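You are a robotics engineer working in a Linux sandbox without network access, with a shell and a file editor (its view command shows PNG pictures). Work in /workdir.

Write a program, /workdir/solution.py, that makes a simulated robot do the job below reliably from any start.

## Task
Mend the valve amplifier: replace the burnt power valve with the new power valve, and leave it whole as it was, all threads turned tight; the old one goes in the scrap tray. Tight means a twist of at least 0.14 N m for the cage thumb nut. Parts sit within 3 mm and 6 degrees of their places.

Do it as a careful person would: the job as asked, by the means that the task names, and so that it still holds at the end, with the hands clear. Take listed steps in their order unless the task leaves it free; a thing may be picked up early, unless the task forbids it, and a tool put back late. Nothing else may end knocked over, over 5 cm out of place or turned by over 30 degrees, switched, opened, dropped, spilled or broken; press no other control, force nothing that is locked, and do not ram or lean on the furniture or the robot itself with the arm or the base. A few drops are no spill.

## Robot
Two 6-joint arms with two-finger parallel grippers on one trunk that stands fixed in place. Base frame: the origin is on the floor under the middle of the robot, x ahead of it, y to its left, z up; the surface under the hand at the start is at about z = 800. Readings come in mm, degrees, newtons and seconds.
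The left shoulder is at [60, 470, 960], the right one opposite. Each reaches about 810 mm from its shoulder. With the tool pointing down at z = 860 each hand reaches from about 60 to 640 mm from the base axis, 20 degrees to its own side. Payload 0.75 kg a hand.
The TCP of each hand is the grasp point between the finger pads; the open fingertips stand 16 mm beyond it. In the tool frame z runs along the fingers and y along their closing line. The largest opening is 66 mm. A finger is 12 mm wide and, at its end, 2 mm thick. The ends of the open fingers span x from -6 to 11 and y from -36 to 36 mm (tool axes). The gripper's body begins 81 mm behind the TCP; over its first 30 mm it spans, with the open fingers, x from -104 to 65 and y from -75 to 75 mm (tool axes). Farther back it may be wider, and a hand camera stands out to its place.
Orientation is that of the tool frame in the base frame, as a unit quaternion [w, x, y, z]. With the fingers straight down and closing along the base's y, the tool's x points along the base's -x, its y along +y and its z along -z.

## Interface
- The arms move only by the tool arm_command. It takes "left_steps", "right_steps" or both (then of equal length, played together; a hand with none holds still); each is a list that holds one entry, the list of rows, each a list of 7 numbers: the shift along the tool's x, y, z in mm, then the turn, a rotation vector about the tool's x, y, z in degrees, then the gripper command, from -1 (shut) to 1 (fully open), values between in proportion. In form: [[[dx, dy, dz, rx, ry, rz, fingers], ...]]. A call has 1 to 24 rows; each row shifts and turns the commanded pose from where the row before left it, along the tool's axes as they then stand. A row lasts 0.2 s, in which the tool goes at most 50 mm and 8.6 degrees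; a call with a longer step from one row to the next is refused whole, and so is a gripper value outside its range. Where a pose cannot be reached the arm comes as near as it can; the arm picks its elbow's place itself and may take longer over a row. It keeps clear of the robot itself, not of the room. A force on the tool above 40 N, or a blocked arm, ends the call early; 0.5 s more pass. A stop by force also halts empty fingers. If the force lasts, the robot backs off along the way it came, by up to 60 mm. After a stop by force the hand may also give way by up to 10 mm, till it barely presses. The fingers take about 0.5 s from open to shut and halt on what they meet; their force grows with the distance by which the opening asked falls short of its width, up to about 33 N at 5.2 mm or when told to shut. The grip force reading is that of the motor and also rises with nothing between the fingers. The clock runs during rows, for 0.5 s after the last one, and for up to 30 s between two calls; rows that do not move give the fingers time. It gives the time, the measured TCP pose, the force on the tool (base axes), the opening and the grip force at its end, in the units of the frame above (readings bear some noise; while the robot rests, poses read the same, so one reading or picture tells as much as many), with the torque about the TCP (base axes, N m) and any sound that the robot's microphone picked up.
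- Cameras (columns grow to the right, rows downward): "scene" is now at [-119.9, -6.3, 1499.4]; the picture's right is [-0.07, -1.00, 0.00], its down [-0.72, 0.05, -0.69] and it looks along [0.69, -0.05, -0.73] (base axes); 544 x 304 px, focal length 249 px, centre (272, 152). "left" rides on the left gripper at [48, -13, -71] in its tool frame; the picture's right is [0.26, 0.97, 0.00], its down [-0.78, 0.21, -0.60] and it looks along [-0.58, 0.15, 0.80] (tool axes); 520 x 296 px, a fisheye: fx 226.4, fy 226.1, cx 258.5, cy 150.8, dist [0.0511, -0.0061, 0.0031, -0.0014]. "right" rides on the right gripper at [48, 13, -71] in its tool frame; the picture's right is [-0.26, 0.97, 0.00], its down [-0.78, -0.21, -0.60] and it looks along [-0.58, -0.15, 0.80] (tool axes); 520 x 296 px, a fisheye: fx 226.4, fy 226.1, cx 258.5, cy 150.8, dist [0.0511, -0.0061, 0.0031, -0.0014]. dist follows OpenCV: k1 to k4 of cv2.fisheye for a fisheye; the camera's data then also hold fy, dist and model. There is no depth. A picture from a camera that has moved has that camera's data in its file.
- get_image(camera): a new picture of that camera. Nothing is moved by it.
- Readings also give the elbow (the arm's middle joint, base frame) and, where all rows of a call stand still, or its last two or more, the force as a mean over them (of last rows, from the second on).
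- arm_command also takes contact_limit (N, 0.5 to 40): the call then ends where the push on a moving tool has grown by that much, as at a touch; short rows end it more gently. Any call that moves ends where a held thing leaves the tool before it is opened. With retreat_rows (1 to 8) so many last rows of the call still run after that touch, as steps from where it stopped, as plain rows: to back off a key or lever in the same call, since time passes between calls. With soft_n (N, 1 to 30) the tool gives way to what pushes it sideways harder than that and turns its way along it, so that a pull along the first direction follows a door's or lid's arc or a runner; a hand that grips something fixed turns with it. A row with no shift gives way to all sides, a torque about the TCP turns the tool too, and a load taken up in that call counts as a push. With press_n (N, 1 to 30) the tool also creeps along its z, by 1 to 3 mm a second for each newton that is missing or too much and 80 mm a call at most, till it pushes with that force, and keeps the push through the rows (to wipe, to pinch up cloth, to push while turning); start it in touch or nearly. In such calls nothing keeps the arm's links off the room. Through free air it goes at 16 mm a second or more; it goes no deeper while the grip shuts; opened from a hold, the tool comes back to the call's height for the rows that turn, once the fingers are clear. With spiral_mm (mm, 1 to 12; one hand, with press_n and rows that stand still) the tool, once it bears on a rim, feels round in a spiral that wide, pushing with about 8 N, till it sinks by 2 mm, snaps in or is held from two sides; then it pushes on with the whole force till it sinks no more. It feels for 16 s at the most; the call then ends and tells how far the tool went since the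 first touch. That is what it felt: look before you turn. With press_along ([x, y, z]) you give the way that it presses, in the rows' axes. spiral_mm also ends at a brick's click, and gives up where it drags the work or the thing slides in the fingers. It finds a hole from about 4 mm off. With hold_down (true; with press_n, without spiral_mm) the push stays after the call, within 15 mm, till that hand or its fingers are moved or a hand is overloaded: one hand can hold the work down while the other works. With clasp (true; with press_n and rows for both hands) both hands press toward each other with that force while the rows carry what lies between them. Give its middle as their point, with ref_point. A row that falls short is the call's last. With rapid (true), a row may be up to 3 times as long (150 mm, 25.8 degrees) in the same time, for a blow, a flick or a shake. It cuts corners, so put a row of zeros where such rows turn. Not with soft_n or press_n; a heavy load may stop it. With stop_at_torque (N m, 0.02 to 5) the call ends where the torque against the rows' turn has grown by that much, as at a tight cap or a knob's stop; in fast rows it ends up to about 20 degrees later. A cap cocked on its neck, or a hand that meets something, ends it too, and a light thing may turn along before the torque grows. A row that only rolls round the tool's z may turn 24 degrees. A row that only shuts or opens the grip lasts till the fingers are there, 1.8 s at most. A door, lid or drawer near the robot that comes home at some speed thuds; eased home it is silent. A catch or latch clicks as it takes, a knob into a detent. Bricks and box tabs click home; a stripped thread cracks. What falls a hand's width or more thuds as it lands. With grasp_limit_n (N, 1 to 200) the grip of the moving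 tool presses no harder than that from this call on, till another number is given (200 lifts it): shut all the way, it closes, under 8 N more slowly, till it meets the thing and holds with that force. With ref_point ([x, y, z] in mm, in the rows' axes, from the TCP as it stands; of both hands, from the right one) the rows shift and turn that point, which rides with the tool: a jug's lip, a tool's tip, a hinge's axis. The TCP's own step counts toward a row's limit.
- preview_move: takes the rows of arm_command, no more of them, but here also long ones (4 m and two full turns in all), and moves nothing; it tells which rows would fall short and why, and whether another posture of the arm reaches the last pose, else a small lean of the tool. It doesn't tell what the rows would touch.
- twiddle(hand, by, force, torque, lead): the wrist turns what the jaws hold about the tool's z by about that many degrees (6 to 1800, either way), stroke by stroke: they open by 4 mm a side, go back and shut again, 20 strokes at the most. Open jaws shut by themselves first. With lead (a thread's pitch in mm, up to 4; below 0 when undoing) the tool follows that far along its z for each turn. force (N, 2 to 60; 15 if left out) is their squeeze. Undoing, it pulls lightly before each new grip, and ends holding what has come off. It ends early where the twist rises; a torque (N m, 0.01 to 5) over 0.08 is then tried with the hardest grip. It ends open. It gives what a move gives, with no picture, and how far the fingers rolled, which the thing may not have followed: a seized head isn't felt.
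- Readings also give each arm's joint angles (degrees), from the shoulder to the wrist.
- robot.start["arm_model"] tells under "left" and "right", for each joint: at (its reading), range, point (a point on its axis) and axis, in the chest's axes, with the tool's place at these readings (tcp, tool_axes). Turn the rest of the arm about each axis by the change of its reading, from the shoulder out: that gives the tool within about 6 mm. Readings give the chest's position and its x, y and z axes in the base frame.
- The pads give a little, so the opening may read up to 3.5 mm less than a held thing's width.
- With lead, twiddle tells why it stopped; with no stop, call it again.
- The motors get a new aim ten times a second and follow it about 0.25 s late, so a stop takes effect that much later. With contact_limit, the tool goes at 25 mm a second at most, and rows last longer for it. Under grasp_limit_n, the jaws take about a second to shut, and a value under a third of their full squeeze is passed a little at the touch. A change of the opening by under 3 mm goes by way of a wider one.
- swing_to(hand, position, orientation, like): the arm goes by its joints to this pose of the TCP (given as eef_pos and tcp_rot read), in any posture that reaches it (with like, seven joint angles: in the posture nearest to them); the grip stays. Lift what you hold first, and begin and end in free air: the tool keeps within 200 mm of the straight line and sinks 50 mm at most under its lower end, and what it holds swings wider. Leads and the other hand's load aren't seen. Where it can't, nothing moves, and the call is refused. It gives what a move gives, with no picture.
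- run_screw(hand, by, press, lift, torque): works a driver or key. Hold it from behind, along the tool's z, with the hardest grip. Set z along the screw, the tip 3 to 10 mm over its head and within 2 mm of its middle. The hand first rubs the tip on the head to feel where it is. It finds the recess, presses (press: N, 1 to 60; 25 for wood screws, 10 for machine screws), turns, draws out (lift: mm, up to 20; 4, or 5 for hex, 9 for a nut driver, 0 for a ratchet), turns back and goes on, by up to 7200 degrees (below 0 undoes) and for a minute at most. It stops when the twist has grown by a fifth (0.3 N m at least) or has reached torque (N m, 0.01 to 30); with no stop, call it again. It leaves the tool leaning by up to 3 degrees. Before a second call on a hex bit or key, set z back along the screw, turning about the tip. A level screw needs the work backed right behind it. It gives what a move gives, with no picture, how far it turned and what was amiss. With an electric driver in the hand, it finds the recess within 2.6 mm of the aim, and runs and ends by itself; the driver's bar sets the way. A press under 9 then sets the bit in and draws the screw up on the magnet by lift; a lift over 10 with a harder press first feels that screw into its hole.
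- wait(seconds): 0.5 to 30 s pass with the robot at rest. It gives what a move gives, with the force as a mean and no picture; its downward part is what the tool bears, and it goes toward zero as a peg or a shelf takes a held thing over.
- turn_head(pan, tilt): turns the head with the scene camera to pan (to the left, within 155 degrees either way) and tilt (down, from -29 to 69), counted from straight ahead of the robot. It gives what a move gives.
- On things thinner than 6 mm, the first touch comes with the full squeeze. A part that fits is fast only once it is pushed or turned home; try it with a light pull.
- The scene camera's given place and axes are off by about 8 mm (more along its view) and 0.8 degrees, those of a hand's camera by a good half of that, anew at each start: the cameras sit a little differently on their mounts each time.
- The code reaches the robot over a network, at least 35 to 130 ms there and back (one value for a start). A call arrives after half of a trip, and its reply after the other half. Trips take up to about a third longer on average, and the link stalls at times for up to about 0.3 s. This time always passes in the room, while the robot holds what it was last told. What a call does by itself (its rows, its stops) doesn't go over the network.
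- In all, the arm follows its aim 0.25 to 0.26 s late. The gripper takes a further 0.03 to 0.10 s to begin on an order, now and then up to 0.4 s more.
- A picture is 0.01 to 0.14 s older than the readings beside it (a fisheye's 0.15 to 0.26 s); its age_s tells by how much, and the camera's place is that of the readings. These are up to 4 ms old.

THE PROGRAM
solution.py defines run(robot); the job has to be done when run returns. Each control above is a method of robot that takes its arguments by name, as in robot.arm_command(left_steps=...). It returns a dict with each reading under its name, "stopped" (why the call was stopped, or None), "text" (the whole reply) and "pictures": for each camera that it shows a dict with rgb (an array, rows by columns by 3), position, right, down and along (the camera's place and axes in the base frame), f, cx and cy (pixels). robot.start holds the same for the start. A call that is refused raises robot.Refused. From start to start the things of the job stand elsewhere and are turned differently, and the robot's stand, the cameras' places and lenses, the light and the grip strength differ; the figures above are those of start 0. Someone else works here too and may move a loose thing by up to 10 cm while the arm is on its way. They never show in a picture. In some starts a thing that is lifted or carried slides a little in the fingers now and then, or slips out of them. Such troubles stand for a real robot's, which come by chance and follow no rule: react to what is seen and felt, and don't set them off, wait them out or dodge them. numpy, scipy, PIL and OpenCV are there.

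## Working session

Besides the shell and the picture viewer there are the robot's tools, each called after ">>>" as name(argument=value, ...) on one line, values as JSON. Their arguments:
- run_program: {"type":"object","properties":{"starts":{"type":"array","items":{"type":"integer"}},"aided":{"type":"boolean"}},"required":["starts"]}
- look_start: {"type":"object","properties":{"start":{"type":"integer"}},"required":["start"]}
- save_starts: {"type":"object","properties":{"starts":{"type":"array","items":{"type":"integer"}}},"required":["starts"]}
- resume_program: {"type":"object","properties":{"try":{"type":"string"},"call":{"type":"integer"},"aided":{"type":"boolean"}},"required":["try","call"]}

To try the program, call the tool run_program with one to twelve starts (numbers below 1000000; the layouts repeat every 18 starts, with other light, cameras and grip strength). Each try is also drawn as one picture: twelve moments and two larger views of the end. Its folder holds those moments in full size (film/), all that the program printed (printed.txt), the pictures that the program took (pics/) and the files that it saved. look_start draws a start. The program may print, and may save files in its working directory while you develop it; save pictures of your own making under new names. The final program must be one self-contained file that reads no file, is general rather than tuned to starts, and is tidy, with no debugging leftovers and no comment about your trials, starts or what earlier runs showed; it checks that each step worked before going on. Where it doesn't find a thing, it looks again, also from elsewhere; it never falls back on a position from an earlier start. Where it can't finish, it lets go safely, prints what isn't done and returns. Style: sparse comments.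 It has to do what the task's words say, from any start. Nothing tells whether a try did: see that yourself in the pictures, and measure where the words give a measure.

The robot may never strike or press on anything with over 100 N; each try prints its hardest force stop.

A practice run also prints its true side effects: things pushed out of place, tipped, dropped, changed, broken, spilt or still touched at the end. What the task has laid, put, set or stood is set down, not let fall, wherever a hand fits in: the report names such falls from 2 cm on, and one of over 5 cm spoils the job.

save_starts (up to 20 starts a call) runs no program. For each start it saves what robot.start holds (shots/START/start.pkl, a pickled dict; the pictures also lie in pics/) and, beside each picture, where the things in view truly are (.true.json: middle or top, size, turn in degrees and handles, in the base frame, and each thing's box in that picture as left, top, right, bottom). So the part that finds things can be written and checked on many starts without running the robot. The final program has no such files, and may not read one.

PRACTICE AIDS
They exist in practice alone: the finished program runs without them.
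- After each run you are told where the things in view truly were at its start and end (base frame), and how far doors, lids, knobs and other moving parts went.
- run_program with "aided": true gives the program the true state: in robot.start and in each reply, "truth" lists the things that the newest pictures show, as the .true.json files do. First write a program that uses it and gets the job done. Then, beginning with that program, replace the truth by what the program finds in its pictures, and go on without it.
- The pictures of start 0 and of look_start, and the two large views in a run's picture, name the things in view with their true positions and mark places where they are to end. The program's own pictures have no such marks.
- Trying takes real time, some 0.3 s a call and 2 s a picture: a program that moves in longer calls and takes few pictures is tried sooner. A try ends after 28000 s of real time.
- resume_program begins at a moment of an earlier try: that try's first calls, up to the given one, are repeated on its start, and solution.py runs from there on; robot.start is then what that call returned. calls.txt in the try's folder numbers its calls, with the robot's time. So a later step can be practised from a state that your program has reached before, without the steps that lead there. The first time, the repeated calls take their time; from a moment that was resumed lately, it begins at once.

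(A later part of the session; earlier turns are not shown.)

>>> run_program(starts=[0], aided=true)

```text
start 0: the program ran to its end; ended at 46 s after 56 calls; force stops 1, the hardest at 46 N; side effects: none; picture: runs/003_start0/film.png
truly, at the start (base frame, mm): valve cage middle [355.0, 80.0, 900.0], turned -90.0 degrees; power valve middle [355.0, 107.0, 895.0], turned -90.0 degrees; power valve middle [490.0, -143.0, 839.0], turned 159.0 degrees; cage thumb nut middle [355.0, 168.0, 864.0], turned -90.0 degrees; cage thumb nut middle [355.0, -8.0, 864.0], turned -90.0 degrees; burnt power valve middle [355.0, 53.0, 895.0], turned -90.0 degrees; scrap tray top [352.0, -142.0, 813.0], turned 121.0 degrees; valve amplifier middle [375.0, 80.0, 854.0], turned -90.0 degrees; amplifier service board middle [360.0, 80.0, 812.0], turned -90.0 degrees; scrap tray middle [352.0, -142.0, 821.0], turned 121.0 degrees; pickup bobbin middle [525.0, 90.0, 807.0], turned -87.0 degrees; cell tester middle [550.0, 230.0, 814.0], turned -90.0 degrees; pickup bobbin middle [575.0, 90.0, 807.0], turned -88.0 degrees; guitar bridge middle [530.0, -25.0, 806.0], turned -90.0 degrees; jack plug middle [518.0, 350.0, 807.0], turned -90.0 degrees; pick punch lever middle [553.0, -250.0, 880.0], turned to -0.0 degrees (shut 0.0, open 10.0)
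truly, at the end (base frame, mm): valve cage middle [355.0, 80.0, 900.0], turned -90.0 degrees; power valve middle [355.0, 107.0, 895.0], turned -90.0 degrees; power valve middle [490.0, -143.0, 839.0], turned 159.0 degrees; cage thumb nut middle [355.0, 168.0, 864.0], turned -90.0 degrees; cage thumb nut middle [355.0, -8.0, 864.0], turned -90.0 degrees; burnt power valve middle [355.0, 53.0, 895.0], turned -90.0 degrees; scrap tray top [352.0, -142.0, 813.0], turned 120.0 degrees; scrap tray middle [352.0, -142.0, 821.0], turned 120.0 degrees; guitar bridge middle [530.0, -25.0, 806.0], turned -90.0 degrees; plastic card middle [540.0, -140.0, 801.0], turned -89.0 degrees; valve amplifier middle [375.0, 80.0, 854.0], turned -90.0 degrees; amplifier service board middle [360.0, 80.0, 812.0], turned -90.0 degrees; brass slide middle [600.0, -25.0, 825.0], turned -90.0 degrees; pick punch lever middle [553.0, -250.0, 880.0], turned to -0.0 degrees (shut 0.0, open 10.0); plastic card middle [605.0, -140.0, 801.0], turned -91.0 degrees; pickup bobbin middle [525.0, 90.0, 807.0], turned -87.0 degrees
truly, parts that move: pick punch lever turns from 0 (shut) to 10 (open) degrees: -0 at the start, -0 to -0 on the way, -0 at the end; cell tester test button slides from 0 (shut) to 3 (open) mm: -0 at the start, -0 to -0 on the way, -0 at the end
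5]
swing 25.3 [252.2, -347.2, 1095.6] [-0.69  1.38 -0.11] [2.9, 1.6, 1.9] [0.0, 0.1, 0.02] 66.1 None []
clock: 25.3
left_eef_pos: [318.7, 156.2, 1045.9]
left_tcp_rot: [-0.001, 0.002, 1.0, 0.003]
left_wrist_force: [-1.1, 1.6, -1.2]
left_torque: [-0.07, -0.08, -0.01]
left_opening: 66.1
left_grip_force: 0.1
left_joint angles: [50.6, 9.4, 0.0, 80.6, -0.1, 90.3, 50.3]
left_elbow: [129.0, 387.0, 1246.1]
right_eef_pos: [252.2, -347.2, 1095.6]
right_tcp_rot: [-0.012, 0.001, 1.0, -0.006]
right_wrist_force: [2.9, 1.6, 1.9]
right_torque: [0.0, 0.1, 0.02]
right_opening: 66.1
right_grip_force: 0.0
right_joint angles: [32.4, -23.3, 0.0, 106.4, 0.2, 98.5, 32.5]
right_elbow: [5.9, -504.0, 1258.9]
chest position: [-0.1, -0.0, 960.2]
chest axes: [[1.0, -0.0001, 0.0], [0.0001, 1.0, 0.0], [0.0, 0.0, 1.0]]
head pan, tilt: [-4.1, 46.5]
swing [330, 250, 1100] 26.9 [332.4, 246.5, 1091.1] [ 27.03 -44.43  55.16] [1.9, -2.2, 0.7] [-0.04, -0.01, -0.09] 66.1 None []
swing [300, 100, 1000] 28.7 [297.0, 102.8, 995.2] [ 1.26  0.34 -0.11] [-1.4, 2.6, -0.1] [0.1, 0.01, 0.0] 66.1 None []
swing [355, 168, 980] 29.9 [353.2, 165.9, 963.9] [ 1.83  1.6  -0.11] [2.9, -3.4, 0.5] [0.02, 0.08, 0.03] 66.1 None []
swing [355, 168, 900] 31.2 [357.5, 169.3, 949.0] [-0.92 -1.15 -1.26] [-2.2, 3.2, -2.0] [-0.02, -0.06, -0.02] 65.7 stopped (left hand): the force on the tool passed its limit at 46 N (the readings are from after the stop); the commanded pose is now the measured one []
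swing [355, 168, 980] 32.7 [353.4, 170.3, 971.6] [0.92 0.8  0.  ] [-2.0, 2.5, -1.3] [-0.09, -0.07, -0.02] 63.0 None []
swing [355, 80, 985] 34.0 [354.6, 82.4, 979.1] [0.69 0.46 0.  ] [-3.1, 3.0, -1.0] [-0.02, -0.06, -0.02] 63.0 None []
swing [355, 80, 985] 36.0 [354.9, 81.6, 979.7] [  0.25   0.76 -89.59] [-2.0, 3.1, -1.0] [-0.01, 0.01, 0.01] 63.0 None []
swing [270, 80, 960] 38.4 [270.5, 81.6, 942.7] [  2.19 -24.01  -0.58] [1.5, -3.7, 0.5] [0.07, 0.05, 0.03] 63.0 None []
swing [300, 300, 1050] 40.0 [303.1, 297.2, 1041.6] [1.03 0.8  0.23] [2.6, -1.3, -0.1] [-0.09, -0.08, 0.02] 63.0 None []
swing [490, -143, 950] 42.2 [487.6, -145.9, 943.1] [-0.92  1.26  0.  ] [-4.6, -3.8, -0.2] [-0.03, 0.08, 0.0] 66.1 None []
swing [455, -143, 880] 43.4 [452.2, -146.8, 855.1] [-1.95  2.52  0.  ] [4.0, 3.4, -0.8] [-0.04, 0.04, 0.03] 66.1 None []
swing [410, -90, 900] 44.4 [406.9, -96.7, 870.6] [-2.63  2.41  0.  ] [-1.2, -0.3, -1.7] [0.05, -0.1, 0.03] 66.1 None []
taken dict_keys(['stopped', 'text', 'taken', 'truth', 'pictures'])
35.93362522125244
```

```bash
cd /workdir; ls runs/003_start0 runs/003_start0/pics | head -60; head -c 7000 runs/003_start0/printed.txt | grep -v '^right_\|^chest\|^head'; head -5 runs/003_start0/calls.txt
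```

```text
runs/003_start0:
calls.txt
film
film.png
pics
printed.txt
solution.py

runs/003_start0/pics:
000_left.json
000_left.png
000_right.json
000_right.png
000_scene.json
000_scene.png
036_left.json
036_left.png
039_left.json
039_left.png
041_left.json
041_left.png
043_left.json
043_left.png
045_left.json
045_left.png
048_left.json
048_left.png
050_left.json
050_left.png
052_left.json
052_left.png
055_left.json
055_left.png
057_right.json
057_right.png
059_right.json
059_right.png
061_right.json
061_right.png
064_scene.json
064_scene.png
['Refused', 'start']
zero 0.8 [319.2, 154.7, 1045.3] [ 0.46  0.34 -0.11] [0.9, -0.7, 1.2] [0.06, 0.07, -0.01] 66.1 None []
clock: 0.8
left_eef_pos: [319.2, 154.7, 1045.3]
left_tcp_rot: [-0.003, 0.001, 1.0, 0.004]
left_wrist_force: [0.9, -0.7, 1.2]
left_mean force: [0.56, -1.17, 0.52]
left_torque: [0.06, 0.07, -0.01]
left_opening: 66.1
left_grip_force: 0.0
left_joint angles: [50.6, 9.8, 0.0, 80.2, 0.0, 90.5, 50.5]
left_elbow: [130.1, 385.0, 1245.2]
left joints allow a turn about the tool's z of: [220.0, -120.0]
dict_keys(['stopped', 'text', 'clock', 'left_eef_pos', 'left_tcp_rot', 'left_wrist_force', 'left_mean force', 'left_torque', 'left_opening', 'left_grip_force', 'left_joint angles', 'left_elbow', 'right_eef_pos', 'right_tcp_rot', 'right_wrist_force', 'right_mean force', 'right_torque', 'right_opening', 'right_grip_force', 'right_joint angles', 'right_elbow', "left joints allow a turn about the tool's z of", 'chest position', 'chest axes', 'head pan, tilt', 'truth', 'pictures'])
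zero 1.6 [319.2, 154.7, 1045.3] [ 0.46  0.34 -0.11] [0.7, -1.2, 1.5] [0.06, 0.1, -0.01] 66.1 None []
zero 2.4 [319.2, 154.7, 1045.2] [ 0.46  0.34 -0.11] [0.1, -0.7, 1.1] [0.04, 0.07, -0.01] 66.1 None []
[10, 0, 0] 3.1 [311.7, 152.9, 1038.1] [ 1.15  0.8  -0.11] [2.3, -3.5, 1.0] [0.04, 0.05, -0.01] 66.1 None []
[1, 0, 0] 3.9 [310.7, 152.7, 1037.7] [ 1.15  0.92 -0.23] [2.9, -3.7, 1.5] [-0.02, 0.07, -0.01] 66.1 None []
[1, 0, 0] 4.7 [309.3, 152.6, 1037.0] [ 1.26  0.92 -0.23] [3.0, -3.4, 1.7] [0.02, 0.06, -0.05] 66.1 None []
[-1, 0, 0] 5.5 [309.2, 152.7, 1037.1] [ 1.26  0.92 -0.23] [1.3, -2.5, 1.3] [-0.03, 0.01, 0.01] 66.1 None []
[-1, 0, 0] 6.3 [309.2, 152.8, 1037.2] [ 1.26  0.92 -0.23] [0.7, -1.0, 0.1] [-0.04, -0.02, 0.0] 66.1 None []
[-1, 0, 0] 7.1 [309.8, 153.3, 1037.9] [ 1.26  0.92 -0.11] [0.5, -1.1, -1.5] [-0.04, -0.04, 0.0] 66.1 None []
[-1, 0, 0] 7.9 [310.0, 153.4, 1038.1] [ 1.26  0.92 -0.11] [-0.1, -0.3, -1.3] [-0.03, 0.02, -0.01] 66.1 None []
[-2, 0, 0] 8.7 [311.7, 153.9, 1039.2] [ 1.15  0.69 -0.11] [-1.3, 0.2, -1.8] [-0.05, -0.02, 0.02] 66.1 None []
[-2, 0, 0] 9.5 [313.9, 154.2, 1041.0] [ 0.92  0.57 -0.11] [-1.6, 0.4, -1.3] [-0.05, -0.05, 0.02] 66.1 None []
[-4, 0, 0] 10.3 [317.6, 155.5, 1043.7] [ 0.46  0.34 -0.11] [-1.9, 2.1, -2.7] [-0.09, -0.07, 0.02] 66.1 None []
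[0, 10, 0] 11.1 [319.8, 162.3, 1038.0] [ 1.37  1.03 -0.11] [3.2, -4.2, 1.4] [0.06, 0.03, -0.01] 66.1 None []
[0, 1, 0] 11.8 [319.5, 163.2, 1037.8] [ 1.37  1.03 -0.11] [2.2, -3.2, 1.7] [0.06, 0.06, 0.02] 66.1 None []
[0, -1, 0] 12.6 [319.6, 163.4, 1037.8] [ 1.37  1.03 -0.11] [1.7, -2.5, 0.7] [0.05, 0.08, -0.01] 66.1 None []
[0, -2, 0] 13.4 [319.6, 163.5, 1037.9] [ 1.37  1.03 -0.11] [1.8, -1.3, -0.8] [0.02, 0.01, 0.0] 66.1 None []
[0, -2, 0] 14.2 [319.4, 161.8, 1039.7] [ 1.15  0.8  -0.23] [-0.3, 1.0, -2.6] [-0.07, -0.03, -0.03] 66.1 None []
[0, -2, 0] 15.0 [319.2, 160.2, 1041.4] [ 0.8   0.57 -0.23] [-0.9, 2.0, -1.4] [-0.06, -0.02, -0.01] 66.1 None []
[0, -4, 0] 15.8 [318.8, 156.8, 1044.8] [ 0.34  0.23 -0.23] [-1.6, 2.4, -1.7] [-0.06, -0.03, -0.01] 66.1 None []
[0, 0, 10] 16.5 [319.6, 155.8, 1040.5] [ 0.11 -0.11 -0.23] [0.5, -2.2, 2.2] [0.05, 0.06, 0.0] 66.1 None []
[0, 0, 1] 17.3 [319.9, 155.3, 1039.7] [ 0.   -0.23 -0.23] [0.3, -0.3, 1.6] [0.08, 0.07, -0.02] 66.1 None []
[0, 0, -1] 18.1 [319.6, 155.6, 1039.2] [ 0.11 -0.11 -0.23] [1.2, -1.3, 0.4] [0.06, 0.08, -0.04] 66.1 None []
[0, 0, -2] 18.9 [319.4, 155.7, 1039.1] [ 0.11 -0.11 -0.23] [-1.7, 2.6, -0.4] [-0.08, -0.05, -0.03] 66.1 None []
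[0, 0, -2] 19.7 [318.8, 156.5, 1039.8] [ 0.34  0.11 -0.23] [-1.5, 2.6, -0.9] [-0.1, -0.06, -0.01] 66.1 None []
[0, 0, -2] 20.5 [318.8, 156.5, 1041.6] [ 0.34  0.11 -0.23] [-1.9, 2.2, -1.5] [-0.07, -0.04, 0.0] 66.1 None []
[0, 0, -4] 21.3 [318.7, 156.5, 1045.3] [ 0.34  0.23 -0.23] [-2.6, 2.0, -1.0] [-0.06, -0.03, -0.04] 66.1 None []
[0, 0, 0] 22.0 [318.7, 156.4, 1045.5] [ 0.34  0.23 -0.23] [-1.0, 2.0, -1.9] [-0.05, -0.06, -0.02] 66.1 None []
11.325461626052856
wait 23.6 [318.8, 156.2, 1045.8] [ 0.34  0.11 -0.23] [-0.2, 1.4, -1.7] [-0.1, -0.03, -0.04] 66.1 None []
clock: 23.6
left_eef_pos: [318.8, 156.2, 1045.8]
left_tcp_rot: [-0.001, 0.002, 1.0, 0.003]
left_wrist_force: [-0.2, 1.4, -1.7]
left_mean force: [-1.39, 1.83, -1.53]
left_torque: [-0.1, -0.03, -0.04]
left_opening: 66.1
left_grip_force: 0.0
left_joint angles: [50.5, 9.4, 0.0, 80.7, -0.1, 90.2, 50.3]
left_elbow: [129.0, 387.0, 1246.1]
swing 25.3 [252.2, -347.2, 1095.6] [-0.69  1.38 -0.11] [2.9, 1.6, 1.9] [0.0, 0.1, 0.02] 66.1 None []
clock: 25.3
left_eef_pos: [318.7, 156.2, 1045.9]
left_tcp_rot: [-0.001, 0.002, 1.0, 0.003]
left_wrist_force: [-1.1, 1.6, -1.2]
left_torque: [-0.07, -0.08, -0.01]
left_opening: 66.1
left_grip_force: 0.1
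left_joint angles: [50.6, 9.4, 0.0, 80.6, -0.1, 90.3, 50.3]
left_elbow: [129.0, 387.0, 1246.1]
swing [330, 250, 1100] 26.9 [332.4, 246.5, 1091.1] [ 27.03 -44.43  55.16] [1.9, -2.2, 0.7] [-0.04, -0.01, -0.09] 66.1 None []
swing [300, 100, 1000] 28.7 [297.0, 102.8, 995.2] [ 1.26  0.34 -0.11] [-1.4, 2.6, -0.1] [0.1, 0.01, 0.0] 66.1 None []
swing [355, 168, 980] 29.9 [353.2, 165.9, 963.9] [ 1.83  1.6  -0.11] [2.9, -3.4, 0.5] [0.02, 0.08, 0.03] 66.1 None []
swing [355, 168, 900] 31.2 [357.5, 169.3, 949.0] [-0.92 -1.15 -1.26] [-2.2, 3.2, -2.0] [-0.02, -0.06, -0.02] 65.7 stopped (left hand): the force on the tool passed its limit at 46 N (the readings are from after the stop); the commanded pose is now the measured one []
swing [355, 168, 980] 32.7 [353.4, 170.3, 971.6] [0.92 0.8  0.  ] [-2.0, 2.5, -1.3] [-0.09, -0.07, -0.02] 63.0 None []
swing [355, 80, 985] 34.0 [354.6, 82.4, 979.1] [0.69 0.46 0.  ] [-3.1, 3.0, -1.0] [-0
1 0.8 s arm_command
2 1.6 s arm_command
3 2.4 s arm_command
4 3.1 s arm_command
5 3.9 s arm_command
```

```bash
cd /workdir; cat > mont.py <<'E'
import sys
from PIL import Image, ImageDraw
# mont.py out scale cols files...
out,s,cols=sys.argv[1],float(sys.argv[2]),int(sys.argv[3]); fs=sys.argv[4:]
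crop=None
if fs[0].startswith('c='): crop=tuple(int(x) for x in fs[0][2:].split(',')); fs=fs[1:]
ims=[Image.open(f).convert('RGB') for f in fs]
if crop: ims=[i.crop(crop) for i in ims]
w,h=int(max(i.width for i in ims)*s),int(max(i.height for i in ims)*s)
W=Image.new('RGB',(w*cols,h*((len(ims)+cols-1)//cols)))
for k,(f,i) in enumerate(zip(fs,ims)):
    i=i.resize((int(i.width*s),int(i.height*s)),Image.BICUBIC)
    ImageDraw.Draw(i).text((4,4),f.split('/')[-1],fill=(0,255,255))
    W.paste(i,((k%cols)*w,(k//cols)*h))
W.save(out)
E
P=runs/003_start0/pics; python3 mont.py tmp/a.png 1.8 2 $P/036_left.png $P/039_left.png $P/043_left.png $P/048_left.png $P/050_left.png $P/052_left.png;  python3 mont.py tmp/b.png 1.8 2 $P/057_right.png $P/059_right.png $P/061_right.png $P/064_scene.png
```

```text
(no output)
```

View /workdir/tmp/a.png

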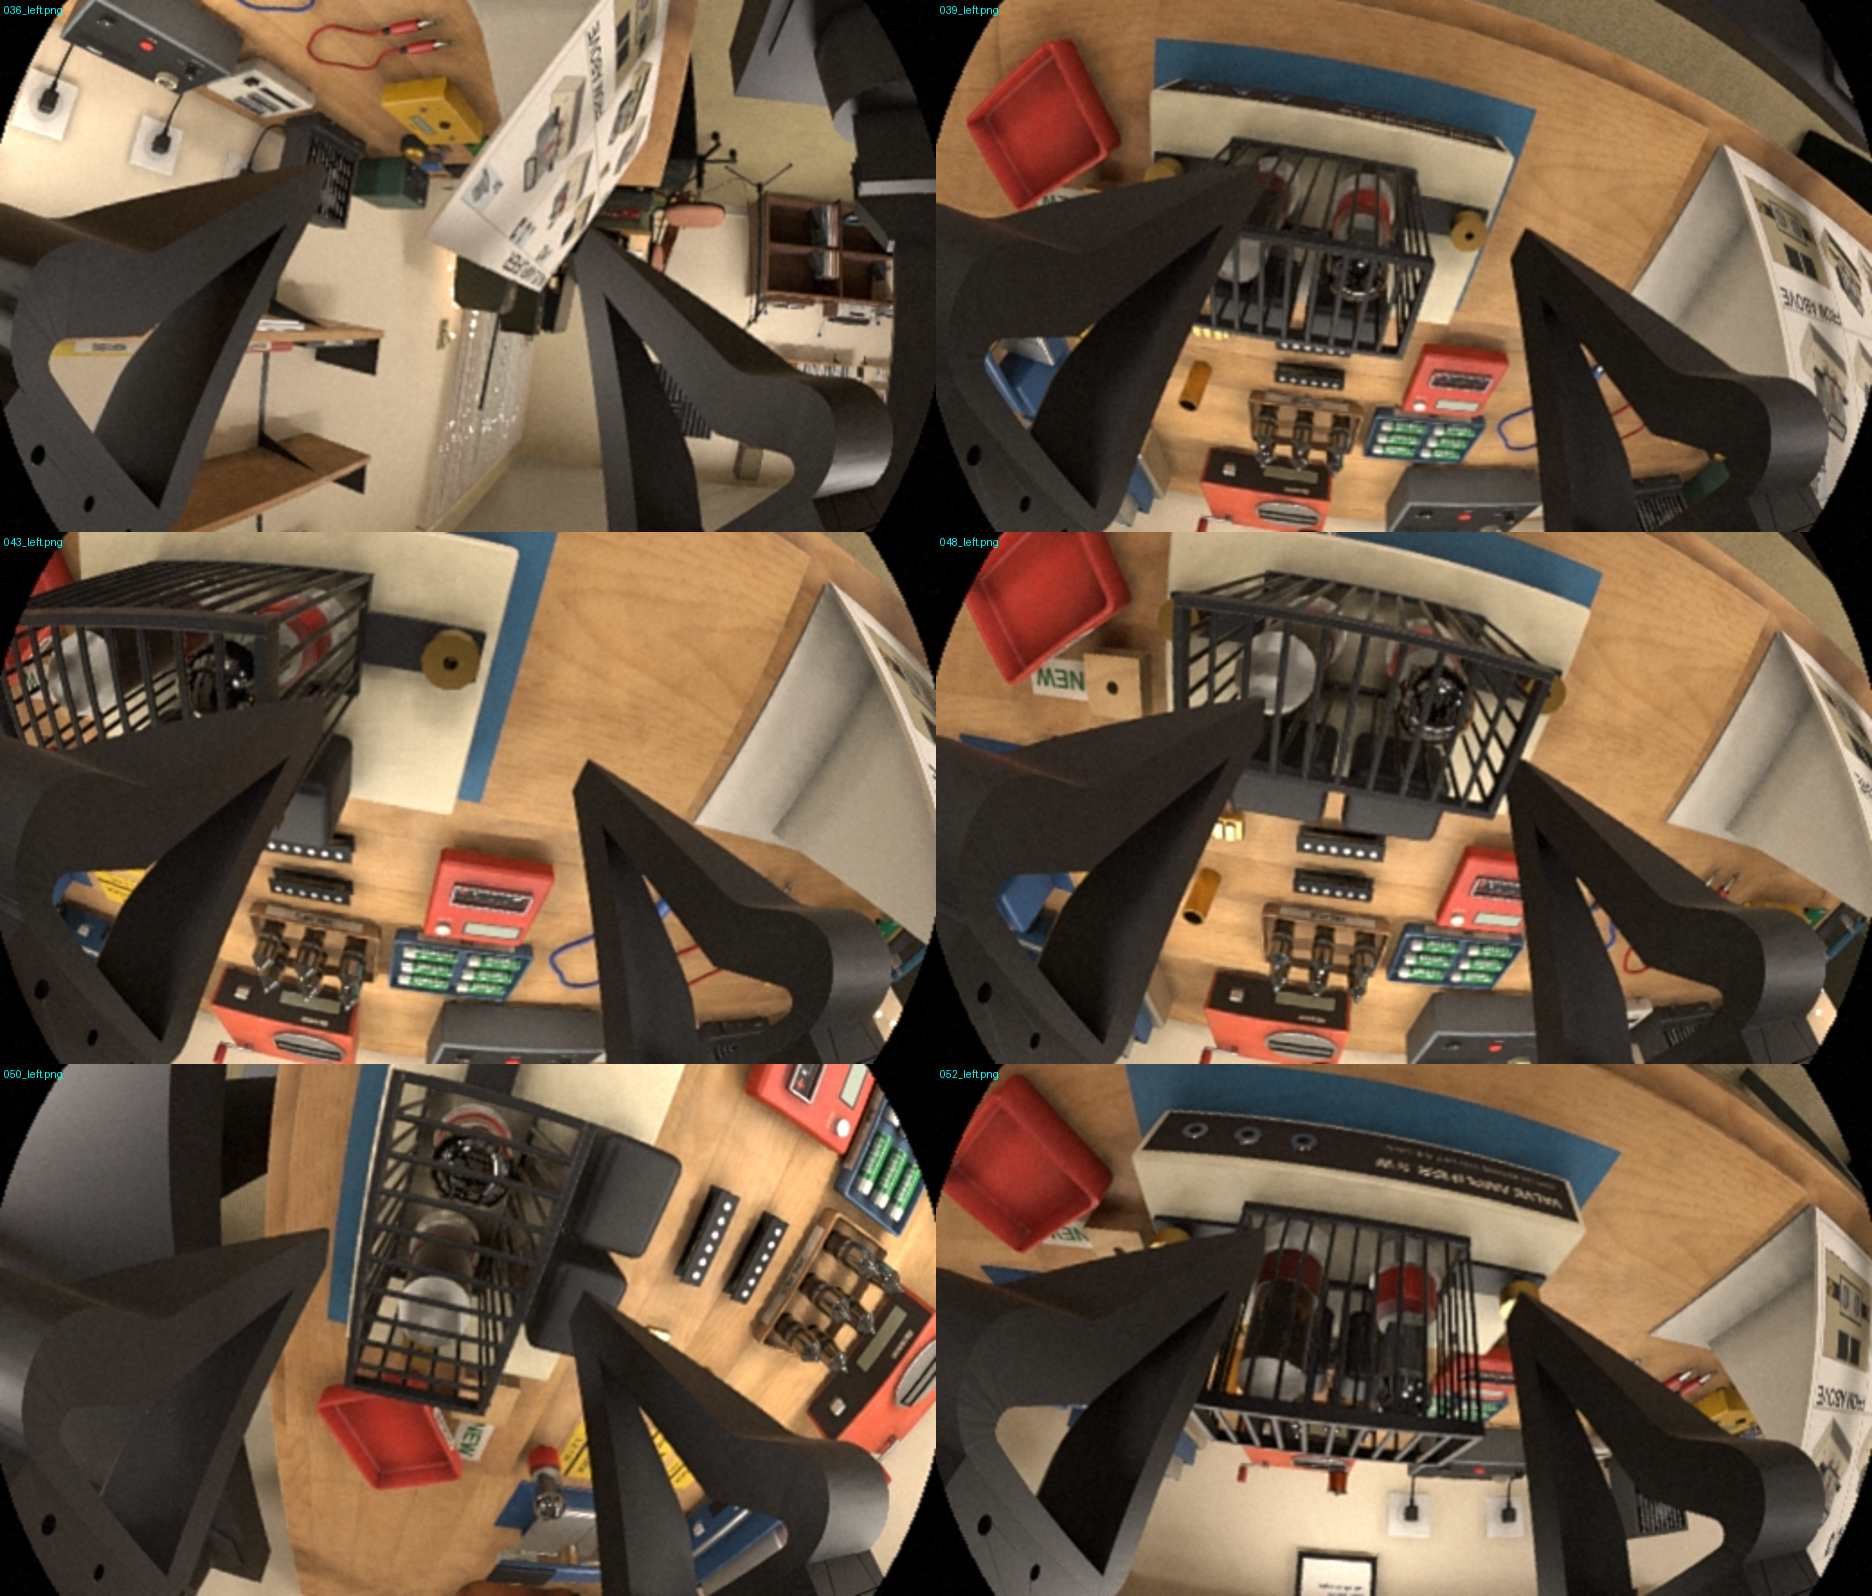

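View /workdir/tmp/b.png

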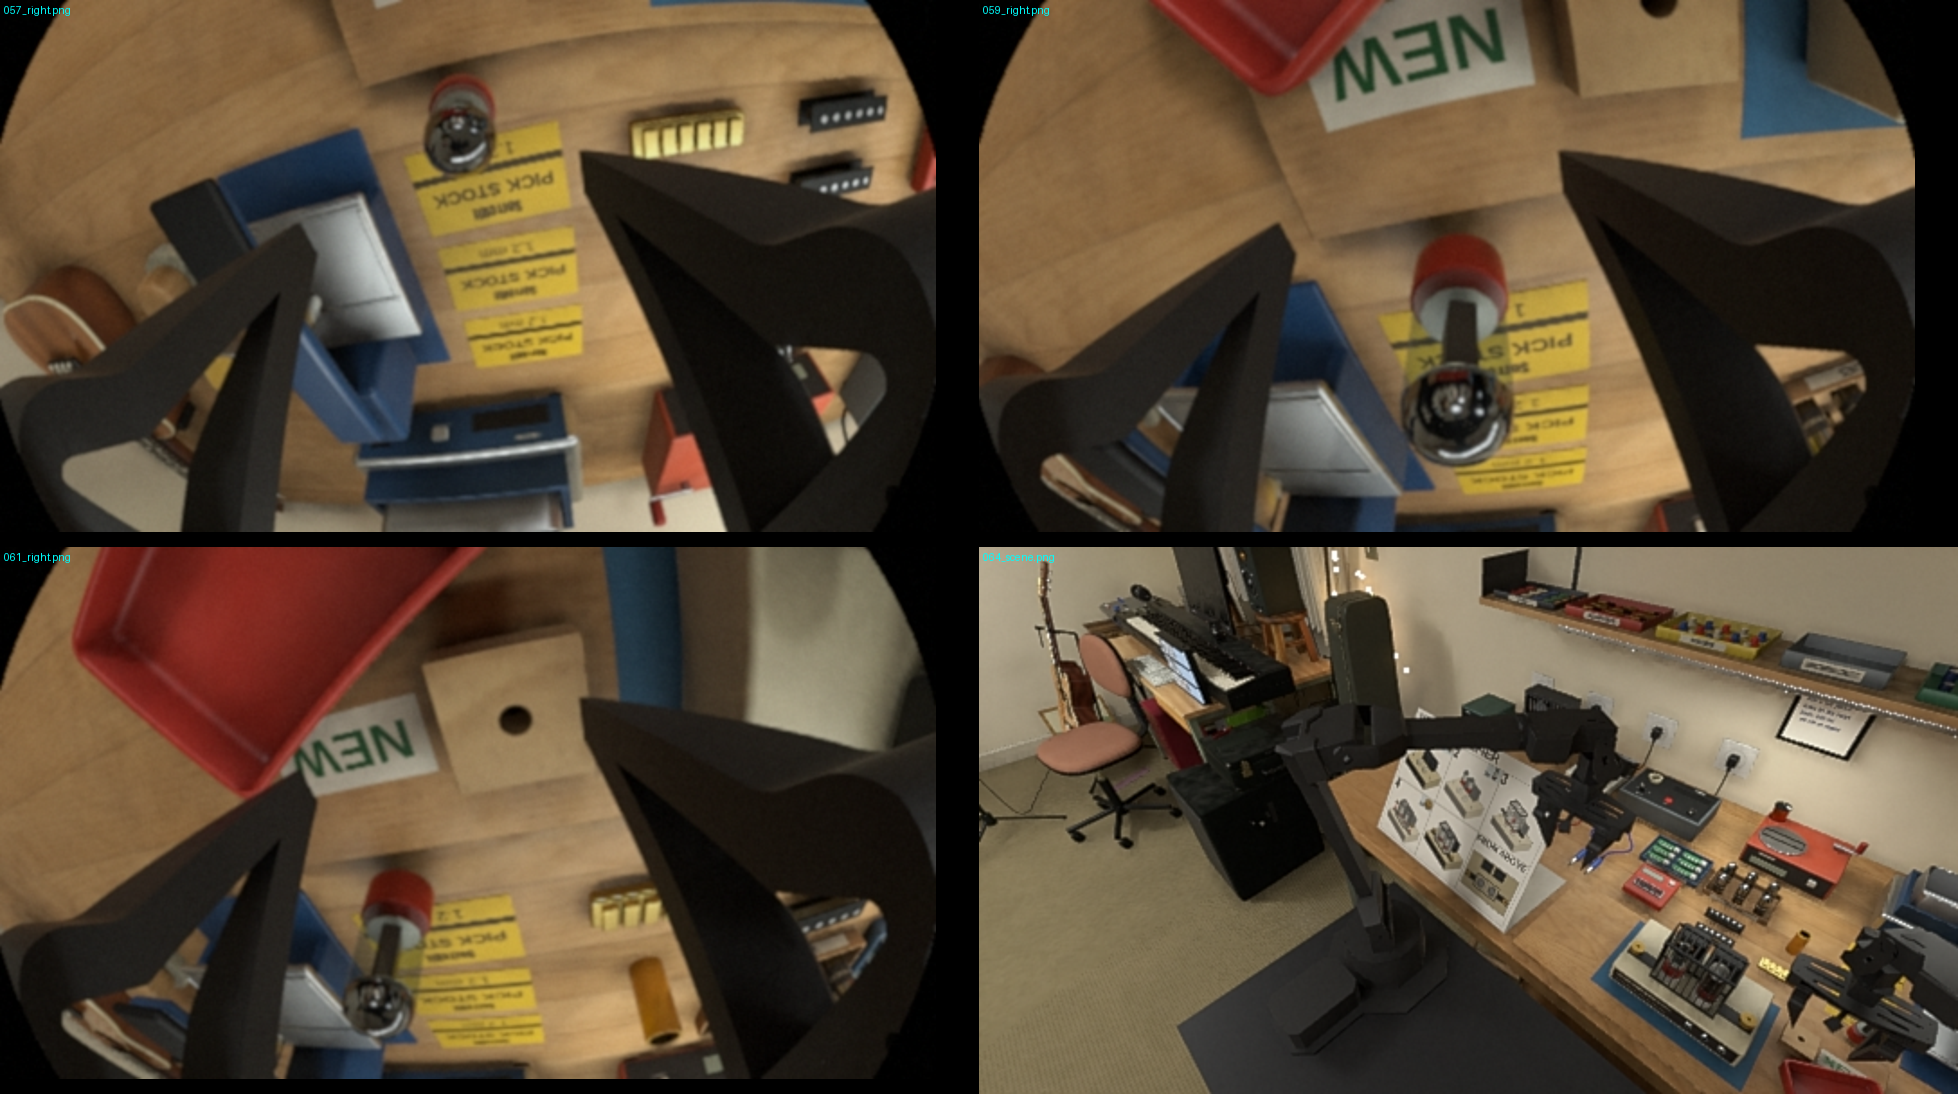

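>>> run_program(starts=[0])

```text
start 0: the program ran to its end; ended at 72 s after 63 calls; force stops 0; side effects: va leaflet is still touched; picture: runs/004_start0/film.png
truly, at the start (base frame, mm): valve cage middle [355.0, 80.0, 900.0], turned -90.0 degrees; power valve middle [355.0, 107.0, 895.0], turned -90.0 degrees; power valve middle [490.0, -143.0, 839.0], turned 159.0 degrees; cage thumb nut middle [355.0, 168.0, 864.0], turned -90.0 degrees; cage thumb nut middle [355.0, -8.0, 864.0], turned -90.0 degrees; burnt power valve middle [355.0, 53.0, 895.0], turned -90.0 degrees; scrap tray top [352.0, -142.0, 813.0], turned 121.0 degrees; valve amplifier middle [375.0, 80.0, 854.0], turned -90.0 degrees; amplifier service board middle [360.0, 80.0, 812.0], turned -90.0 degrees; scrap tray middle [352.0, -142.0, 821.0], turned 121.0 degrees; pickup bobbin middle [525.0, 90.0, 807.0], turned -87.0 degrees; cell tester middle [550.0, 230.0, 814.0], turned -90.0 degrees; pickup bobbin middle [575.0, 90.0, 807.0], turned -88.0 degrees; guitar bridge middle [530.0, -25.0, 806.0], turned -90.0 degrees; jack plug middle [518.0, 350.0, 807.0], turned -90.0 degrees; pick punch lever middle [553.0, -250.0, 880.0], turned to -0.0 degrees (shut 0.0, open 10.0)
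truly, at the end (base frame, mm): valve cage middle [355.0, 80.0, 900.0], turned -90.0 degrees; power valve middle [355.0, 107.0, 895.0], turned -90.0 degrees; power valve middle [490.0, -143.0, 839.0], turned 159.0 degrees; cage thumb nut middle [355.0, 168.0, 864.0], turned -90.0 degrees; cage thumb nut middle [355.0, -8.0, 864.0], turned -90.0 degrees; burnt power valve middle [355.0, 53.0, 895.0], turned -90.0 degrees; scrap tray top [352.0, -142.0, 813.0], turned 121.0 degrees; scrap tray middle [352.0, -142.0, 821.0], turned 121.0 degrees; pick punch lever middle [553.0, -250.0, 880.0], turned to -0.0 degrees (shut 0.0, open 10.0); plastic card middle [540.0, -140.0, 801.0], turned -89.0 degrees; valve amplifier middle [375.0, 80.0, 854.0], turned -90.0 degrees; amplifier service board middle [360.0, 80.0, 812.0], turned -90.0 degrees; pick punch middle [585.0, -250.0, 837.0], turned -90.0 degrees; guitar bridge middle [530.0, -25.0, 806.0], turned -90.0 degrees; plastic card middle [605.0, -140.0, 801.0], turned -91.0 degrees; jack plug middle [518.0, 350.0, 807.0], turned -90.0 degrees
truly, parts that move: pick punch lever turns from 0 (shut) to 10 (open) degrees: -0 at the start, -0 to -0 on the way, -0 at the end
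 289.1] [-48.4 -47.4 -60.2] [2.7, -6.6, 0.9] 0.0 None []
[330. 260. 838.] err [ -43.3 -428.   285.6] [-48.4 -47.4 -60.2] [2.7, -5.7, 1.1] 0.0 None []
[330. 260. 846.] err [ -43.5 -420.4  280.8] [-48.4 -47.4 -60.2] [2.6, -5.0, 1.9] 0.0 None []
[330. 260. 854.] err [ -44.8 -413.3  276.7] [-48.5 -47.5 -60.1] [1.7, -5.4, 2.2] 0.0 None []
[330. 260. 862.] err [ -46.5 -406.4  272.3] [-48.6 -47.5 -60.2] [3.0, -6.1, 0.3] 0.0 None []
[330. 260. 870.] err [ -48.  -399.1  267.6] [-48.6 -47.5 -60. ] [2.1, -5.7, 1.2] 0.0 None []
[330. 260. 878.] err [ -49.6 -391.4  264.1] [-48.7 -47.6 -60.2] [2.0, -5.1, 0.7] 0.0 None []
[330. 260. 900.] err [ -52.8 -371.   253.8] [-48.9 -47.7 -60.1] [2.3, -4.9, 1.5] 0.0 None []
[330. 260. 800.] err [ -47.7 -397.8  350. ] [-49.3 -48.7 -59.8] [1.0, -4.8, 0.8] 0.0 stopped in row 2 (left hand): the force on the tool changed by as much as was asked; the commanded pose now lies on the row's line, as far along as the tool got ["stopped in row 2 (left hand): the force on the tool changed by as much as was asked; the commanded pose now lies on the row's line, as far along as the tool got"]
[330. 260. 900.] err [ 3.9 -4.2 10.2] [-1.9 -1.   0.2] [1.1, -0.2, 1.5] 0.0 None []
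[330. 260. 800.] err [ 2.5 -2.7 95.7] [-1.9 -0.5 -0.2] [0.2, -0.9, -1.1] 0.0 stopped in row 4 (left hand): the force on the tool changed by as much as was asked; the commanded pose now lies on the row's line, as far along as the tool got ["stopped in row 4 (left hand): the force on the tool changed by as much as was asked; the commanded pose now lies on the row's line, as far along as the tool got"]
[ 330.  260. 1000.] err [-3.6  1.1 -5.3] [0.  1.7 0.4] [1.0, -2.4, -3.2] 0.0 None []
[ 490. -143.  950.] err [-1.2 -2.8 -0.6] [ 0.2  0.7 -0.2] [-4.8, -3.2, -1.4] 66.1 None []
[ 455. -143.  900.] err [ -1.7  -2.3 -19.4] [-1.1  2.2 -0.1] [4.2, 3.2, -0.9] 66.1 None []
[410. -90. 920.] err [ -2.2  -3.5 -21.8] [-1.5  2.1 -0.1] [-0.5, 0.2, -1.4] 66.1 None []
[ 410.  -90. 1000.] err [  0.3  -0.2 -22. ] [-1.4  2.1 -0.1] [-0.2, -0.2, -1.5] 66.1 None []
[ 410.  -90. 1001.] err [  0.   -0.5 -21.9] [-1.5  2.1 -0.1] [-0.1, -0.3, -1.0] 66.1 None []
[ 300. -200. 1000.] err [ 2.5  3.2 -6.5] [-0.7  1.3 -0.1] [2.0, 3.0, 0.8] 66.1 None []
[ 300. -200.  900.] err [1.4 1.5 6.3] [ 0.7  0.  -0.2] [0.4, 0.5, 1.3] 66.1 None []
[ 400. -200.  900.] err [-3.2  0.9 -1.2] [ 0.5  0.5 -0.1] [-3.6, -1.7, -0.5] 66.1 None []
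[ 400. -200. 1000.] err [ -1.5   1.3 -17.1] [-1.   2.2 -0. ] [-0.4, 0.2, -1.8] 66.1 None []
```

```bash
cd /workdir; head -n 22 runs/004_start0/printed.txt | cut -c1-420; ls runs/004_start0/pics | grep png; P=runs/004_start0/pics; python3 mont.py tmp/a.png 1.7 2 $(ls $P/*scene.png | tail -n 3) runs/004_start0/film/11*
```

```text
[ 250. -350. 1100.] err [ 2.6  1.7 -0.4] [0.3 0.3 0.1] [2.9, 1.2, 1.9] 66.1 None []
[ 200.  100. 1150.] err [-0.3  2.8  1. ] [-0.2 -0.6  0.4] [-0.8, 3.7, -2.4] 66.1 None []
[ 250.   50. 1150.] err [-2.8  1.5  1.3] [ 0.4  0.  -0.6] [0.9, 3.7, -0.4] 66.1 None []
[ 150.    0. 1200.] err [-2.4  2.8 -0.4] [ 0.  -0.4  0.1] [-1.8, 2.5, 0.1] 66.1 None []
[ 250.  200. 1050.] err [ -80.  -162.1  114. ] [-49.4 -49.3 -60.1] [1.0, -2.0, 0.4] 66.1 None []
[ 240.  330. 1000.] err [  58.2 -294.9  120.7] [-49.2 -50.1 -60.5] [-0.2, 2.2, 0.4] 66.1 None []
[240. 330. 940.] err [  72.5 -346.3  152.7] [-49.7 -49.1 -59.3] [-1.3, 2.5, 0.7] 66.1 None []
[ 240.  330. 1000.] err [  62.9 -300.3  107.9] [-49.6 -48.6 -59.5] [1.5, -2.9, 0.0] 66.1 None []
[ 300.  240. 1000.] err [ -66.8 -246.1  188.3] [-50.1 -49.9 -59. ] [-0.9, 2.7, -1.9] 66.1 None []
[ 300.  240. 1000.] err [ -66.9 -246.5  188.7] [-49.5 -50.  -59.4] [-1.0, 2.6, -1.6] 50.0 None []
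[ 300.  240. 1000.] err [ -68.8 -247.3  190. ] [-50.2 -50.  -59.6] [-1.0, 1.6, -0.4] 32.9 None []
[ 300.  240. 1000.] err [ -68.3 -247.2  189.8] [-49.9 -50.1 -59.8] [-0.7, 2.8, -1.2] 20.0 None []
[ 300.  240. 1000.] err [ -68.3 -247.3  188.6] [-49.9 -49.8 -59.8] [-0.5, 2.4, -2.2] 0.0 None []
[330. 260. 900.] err [ -54.2 -360.4  273. ] [-49.7 -49.7 -59.8] [-1.9, 2.9, -1.1] 0.0 None []
[330. 260. 860.] err [ -47.  -397.8  297. ] [-49.7 -49.5 -59.6] [-1.7, 3.9, -2.2] 0.0 None []
[330. 260. 852.] err [ -44.9 -405.9  301.9] [-49.6 -49.6 -59.7] [-1.6, 4.1, -2.9] 0.0 None []
[330. 260. 844.] err [ -44.2 -412.7  306.2] [-49.7 -49.5 -59.6] [-1.6, 5.0, -1.9] 0.0 None []
[330. 260. 836.] err [ -42.3 -420.8  310.9] [-49.6 -49.5 -59.7] [-2.0, 4.5, -2.0] 0.0 None []
[330. 260. 828.] err [ -41.1 -427.8  316.7] [-49.7 -49.5 -59.6] [-3.4, 4.5, -2.2] 0.0 None []
[330. 260. 820.] err [ -39.1 -435.2  320.7] [-49.6 -49.5 -59.7] [-2.6, 6.1, -2.4] 0.0 None []
[330. 260. 812.] err [ -37.4 -442.2  325.9] [-49.6 -49.5 -59.7] [-1.8, 6.5, -1.9] 0.0 None []
[330. 260. 804.] err [ -36.6 -449.4  330.5] [-49.5 -49.5 -59.8] [-2.8, 5.4, -2.2] 0.0 None []
000_left.png
000_right.png
000_scene.png
005_scene.png
007_scene.png
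009_scene.png
012_left.png
014_left.png
018_left.png
020_left.png
023_left.png
025_left.png
027_left.png
029_left.png
042_left.png
```

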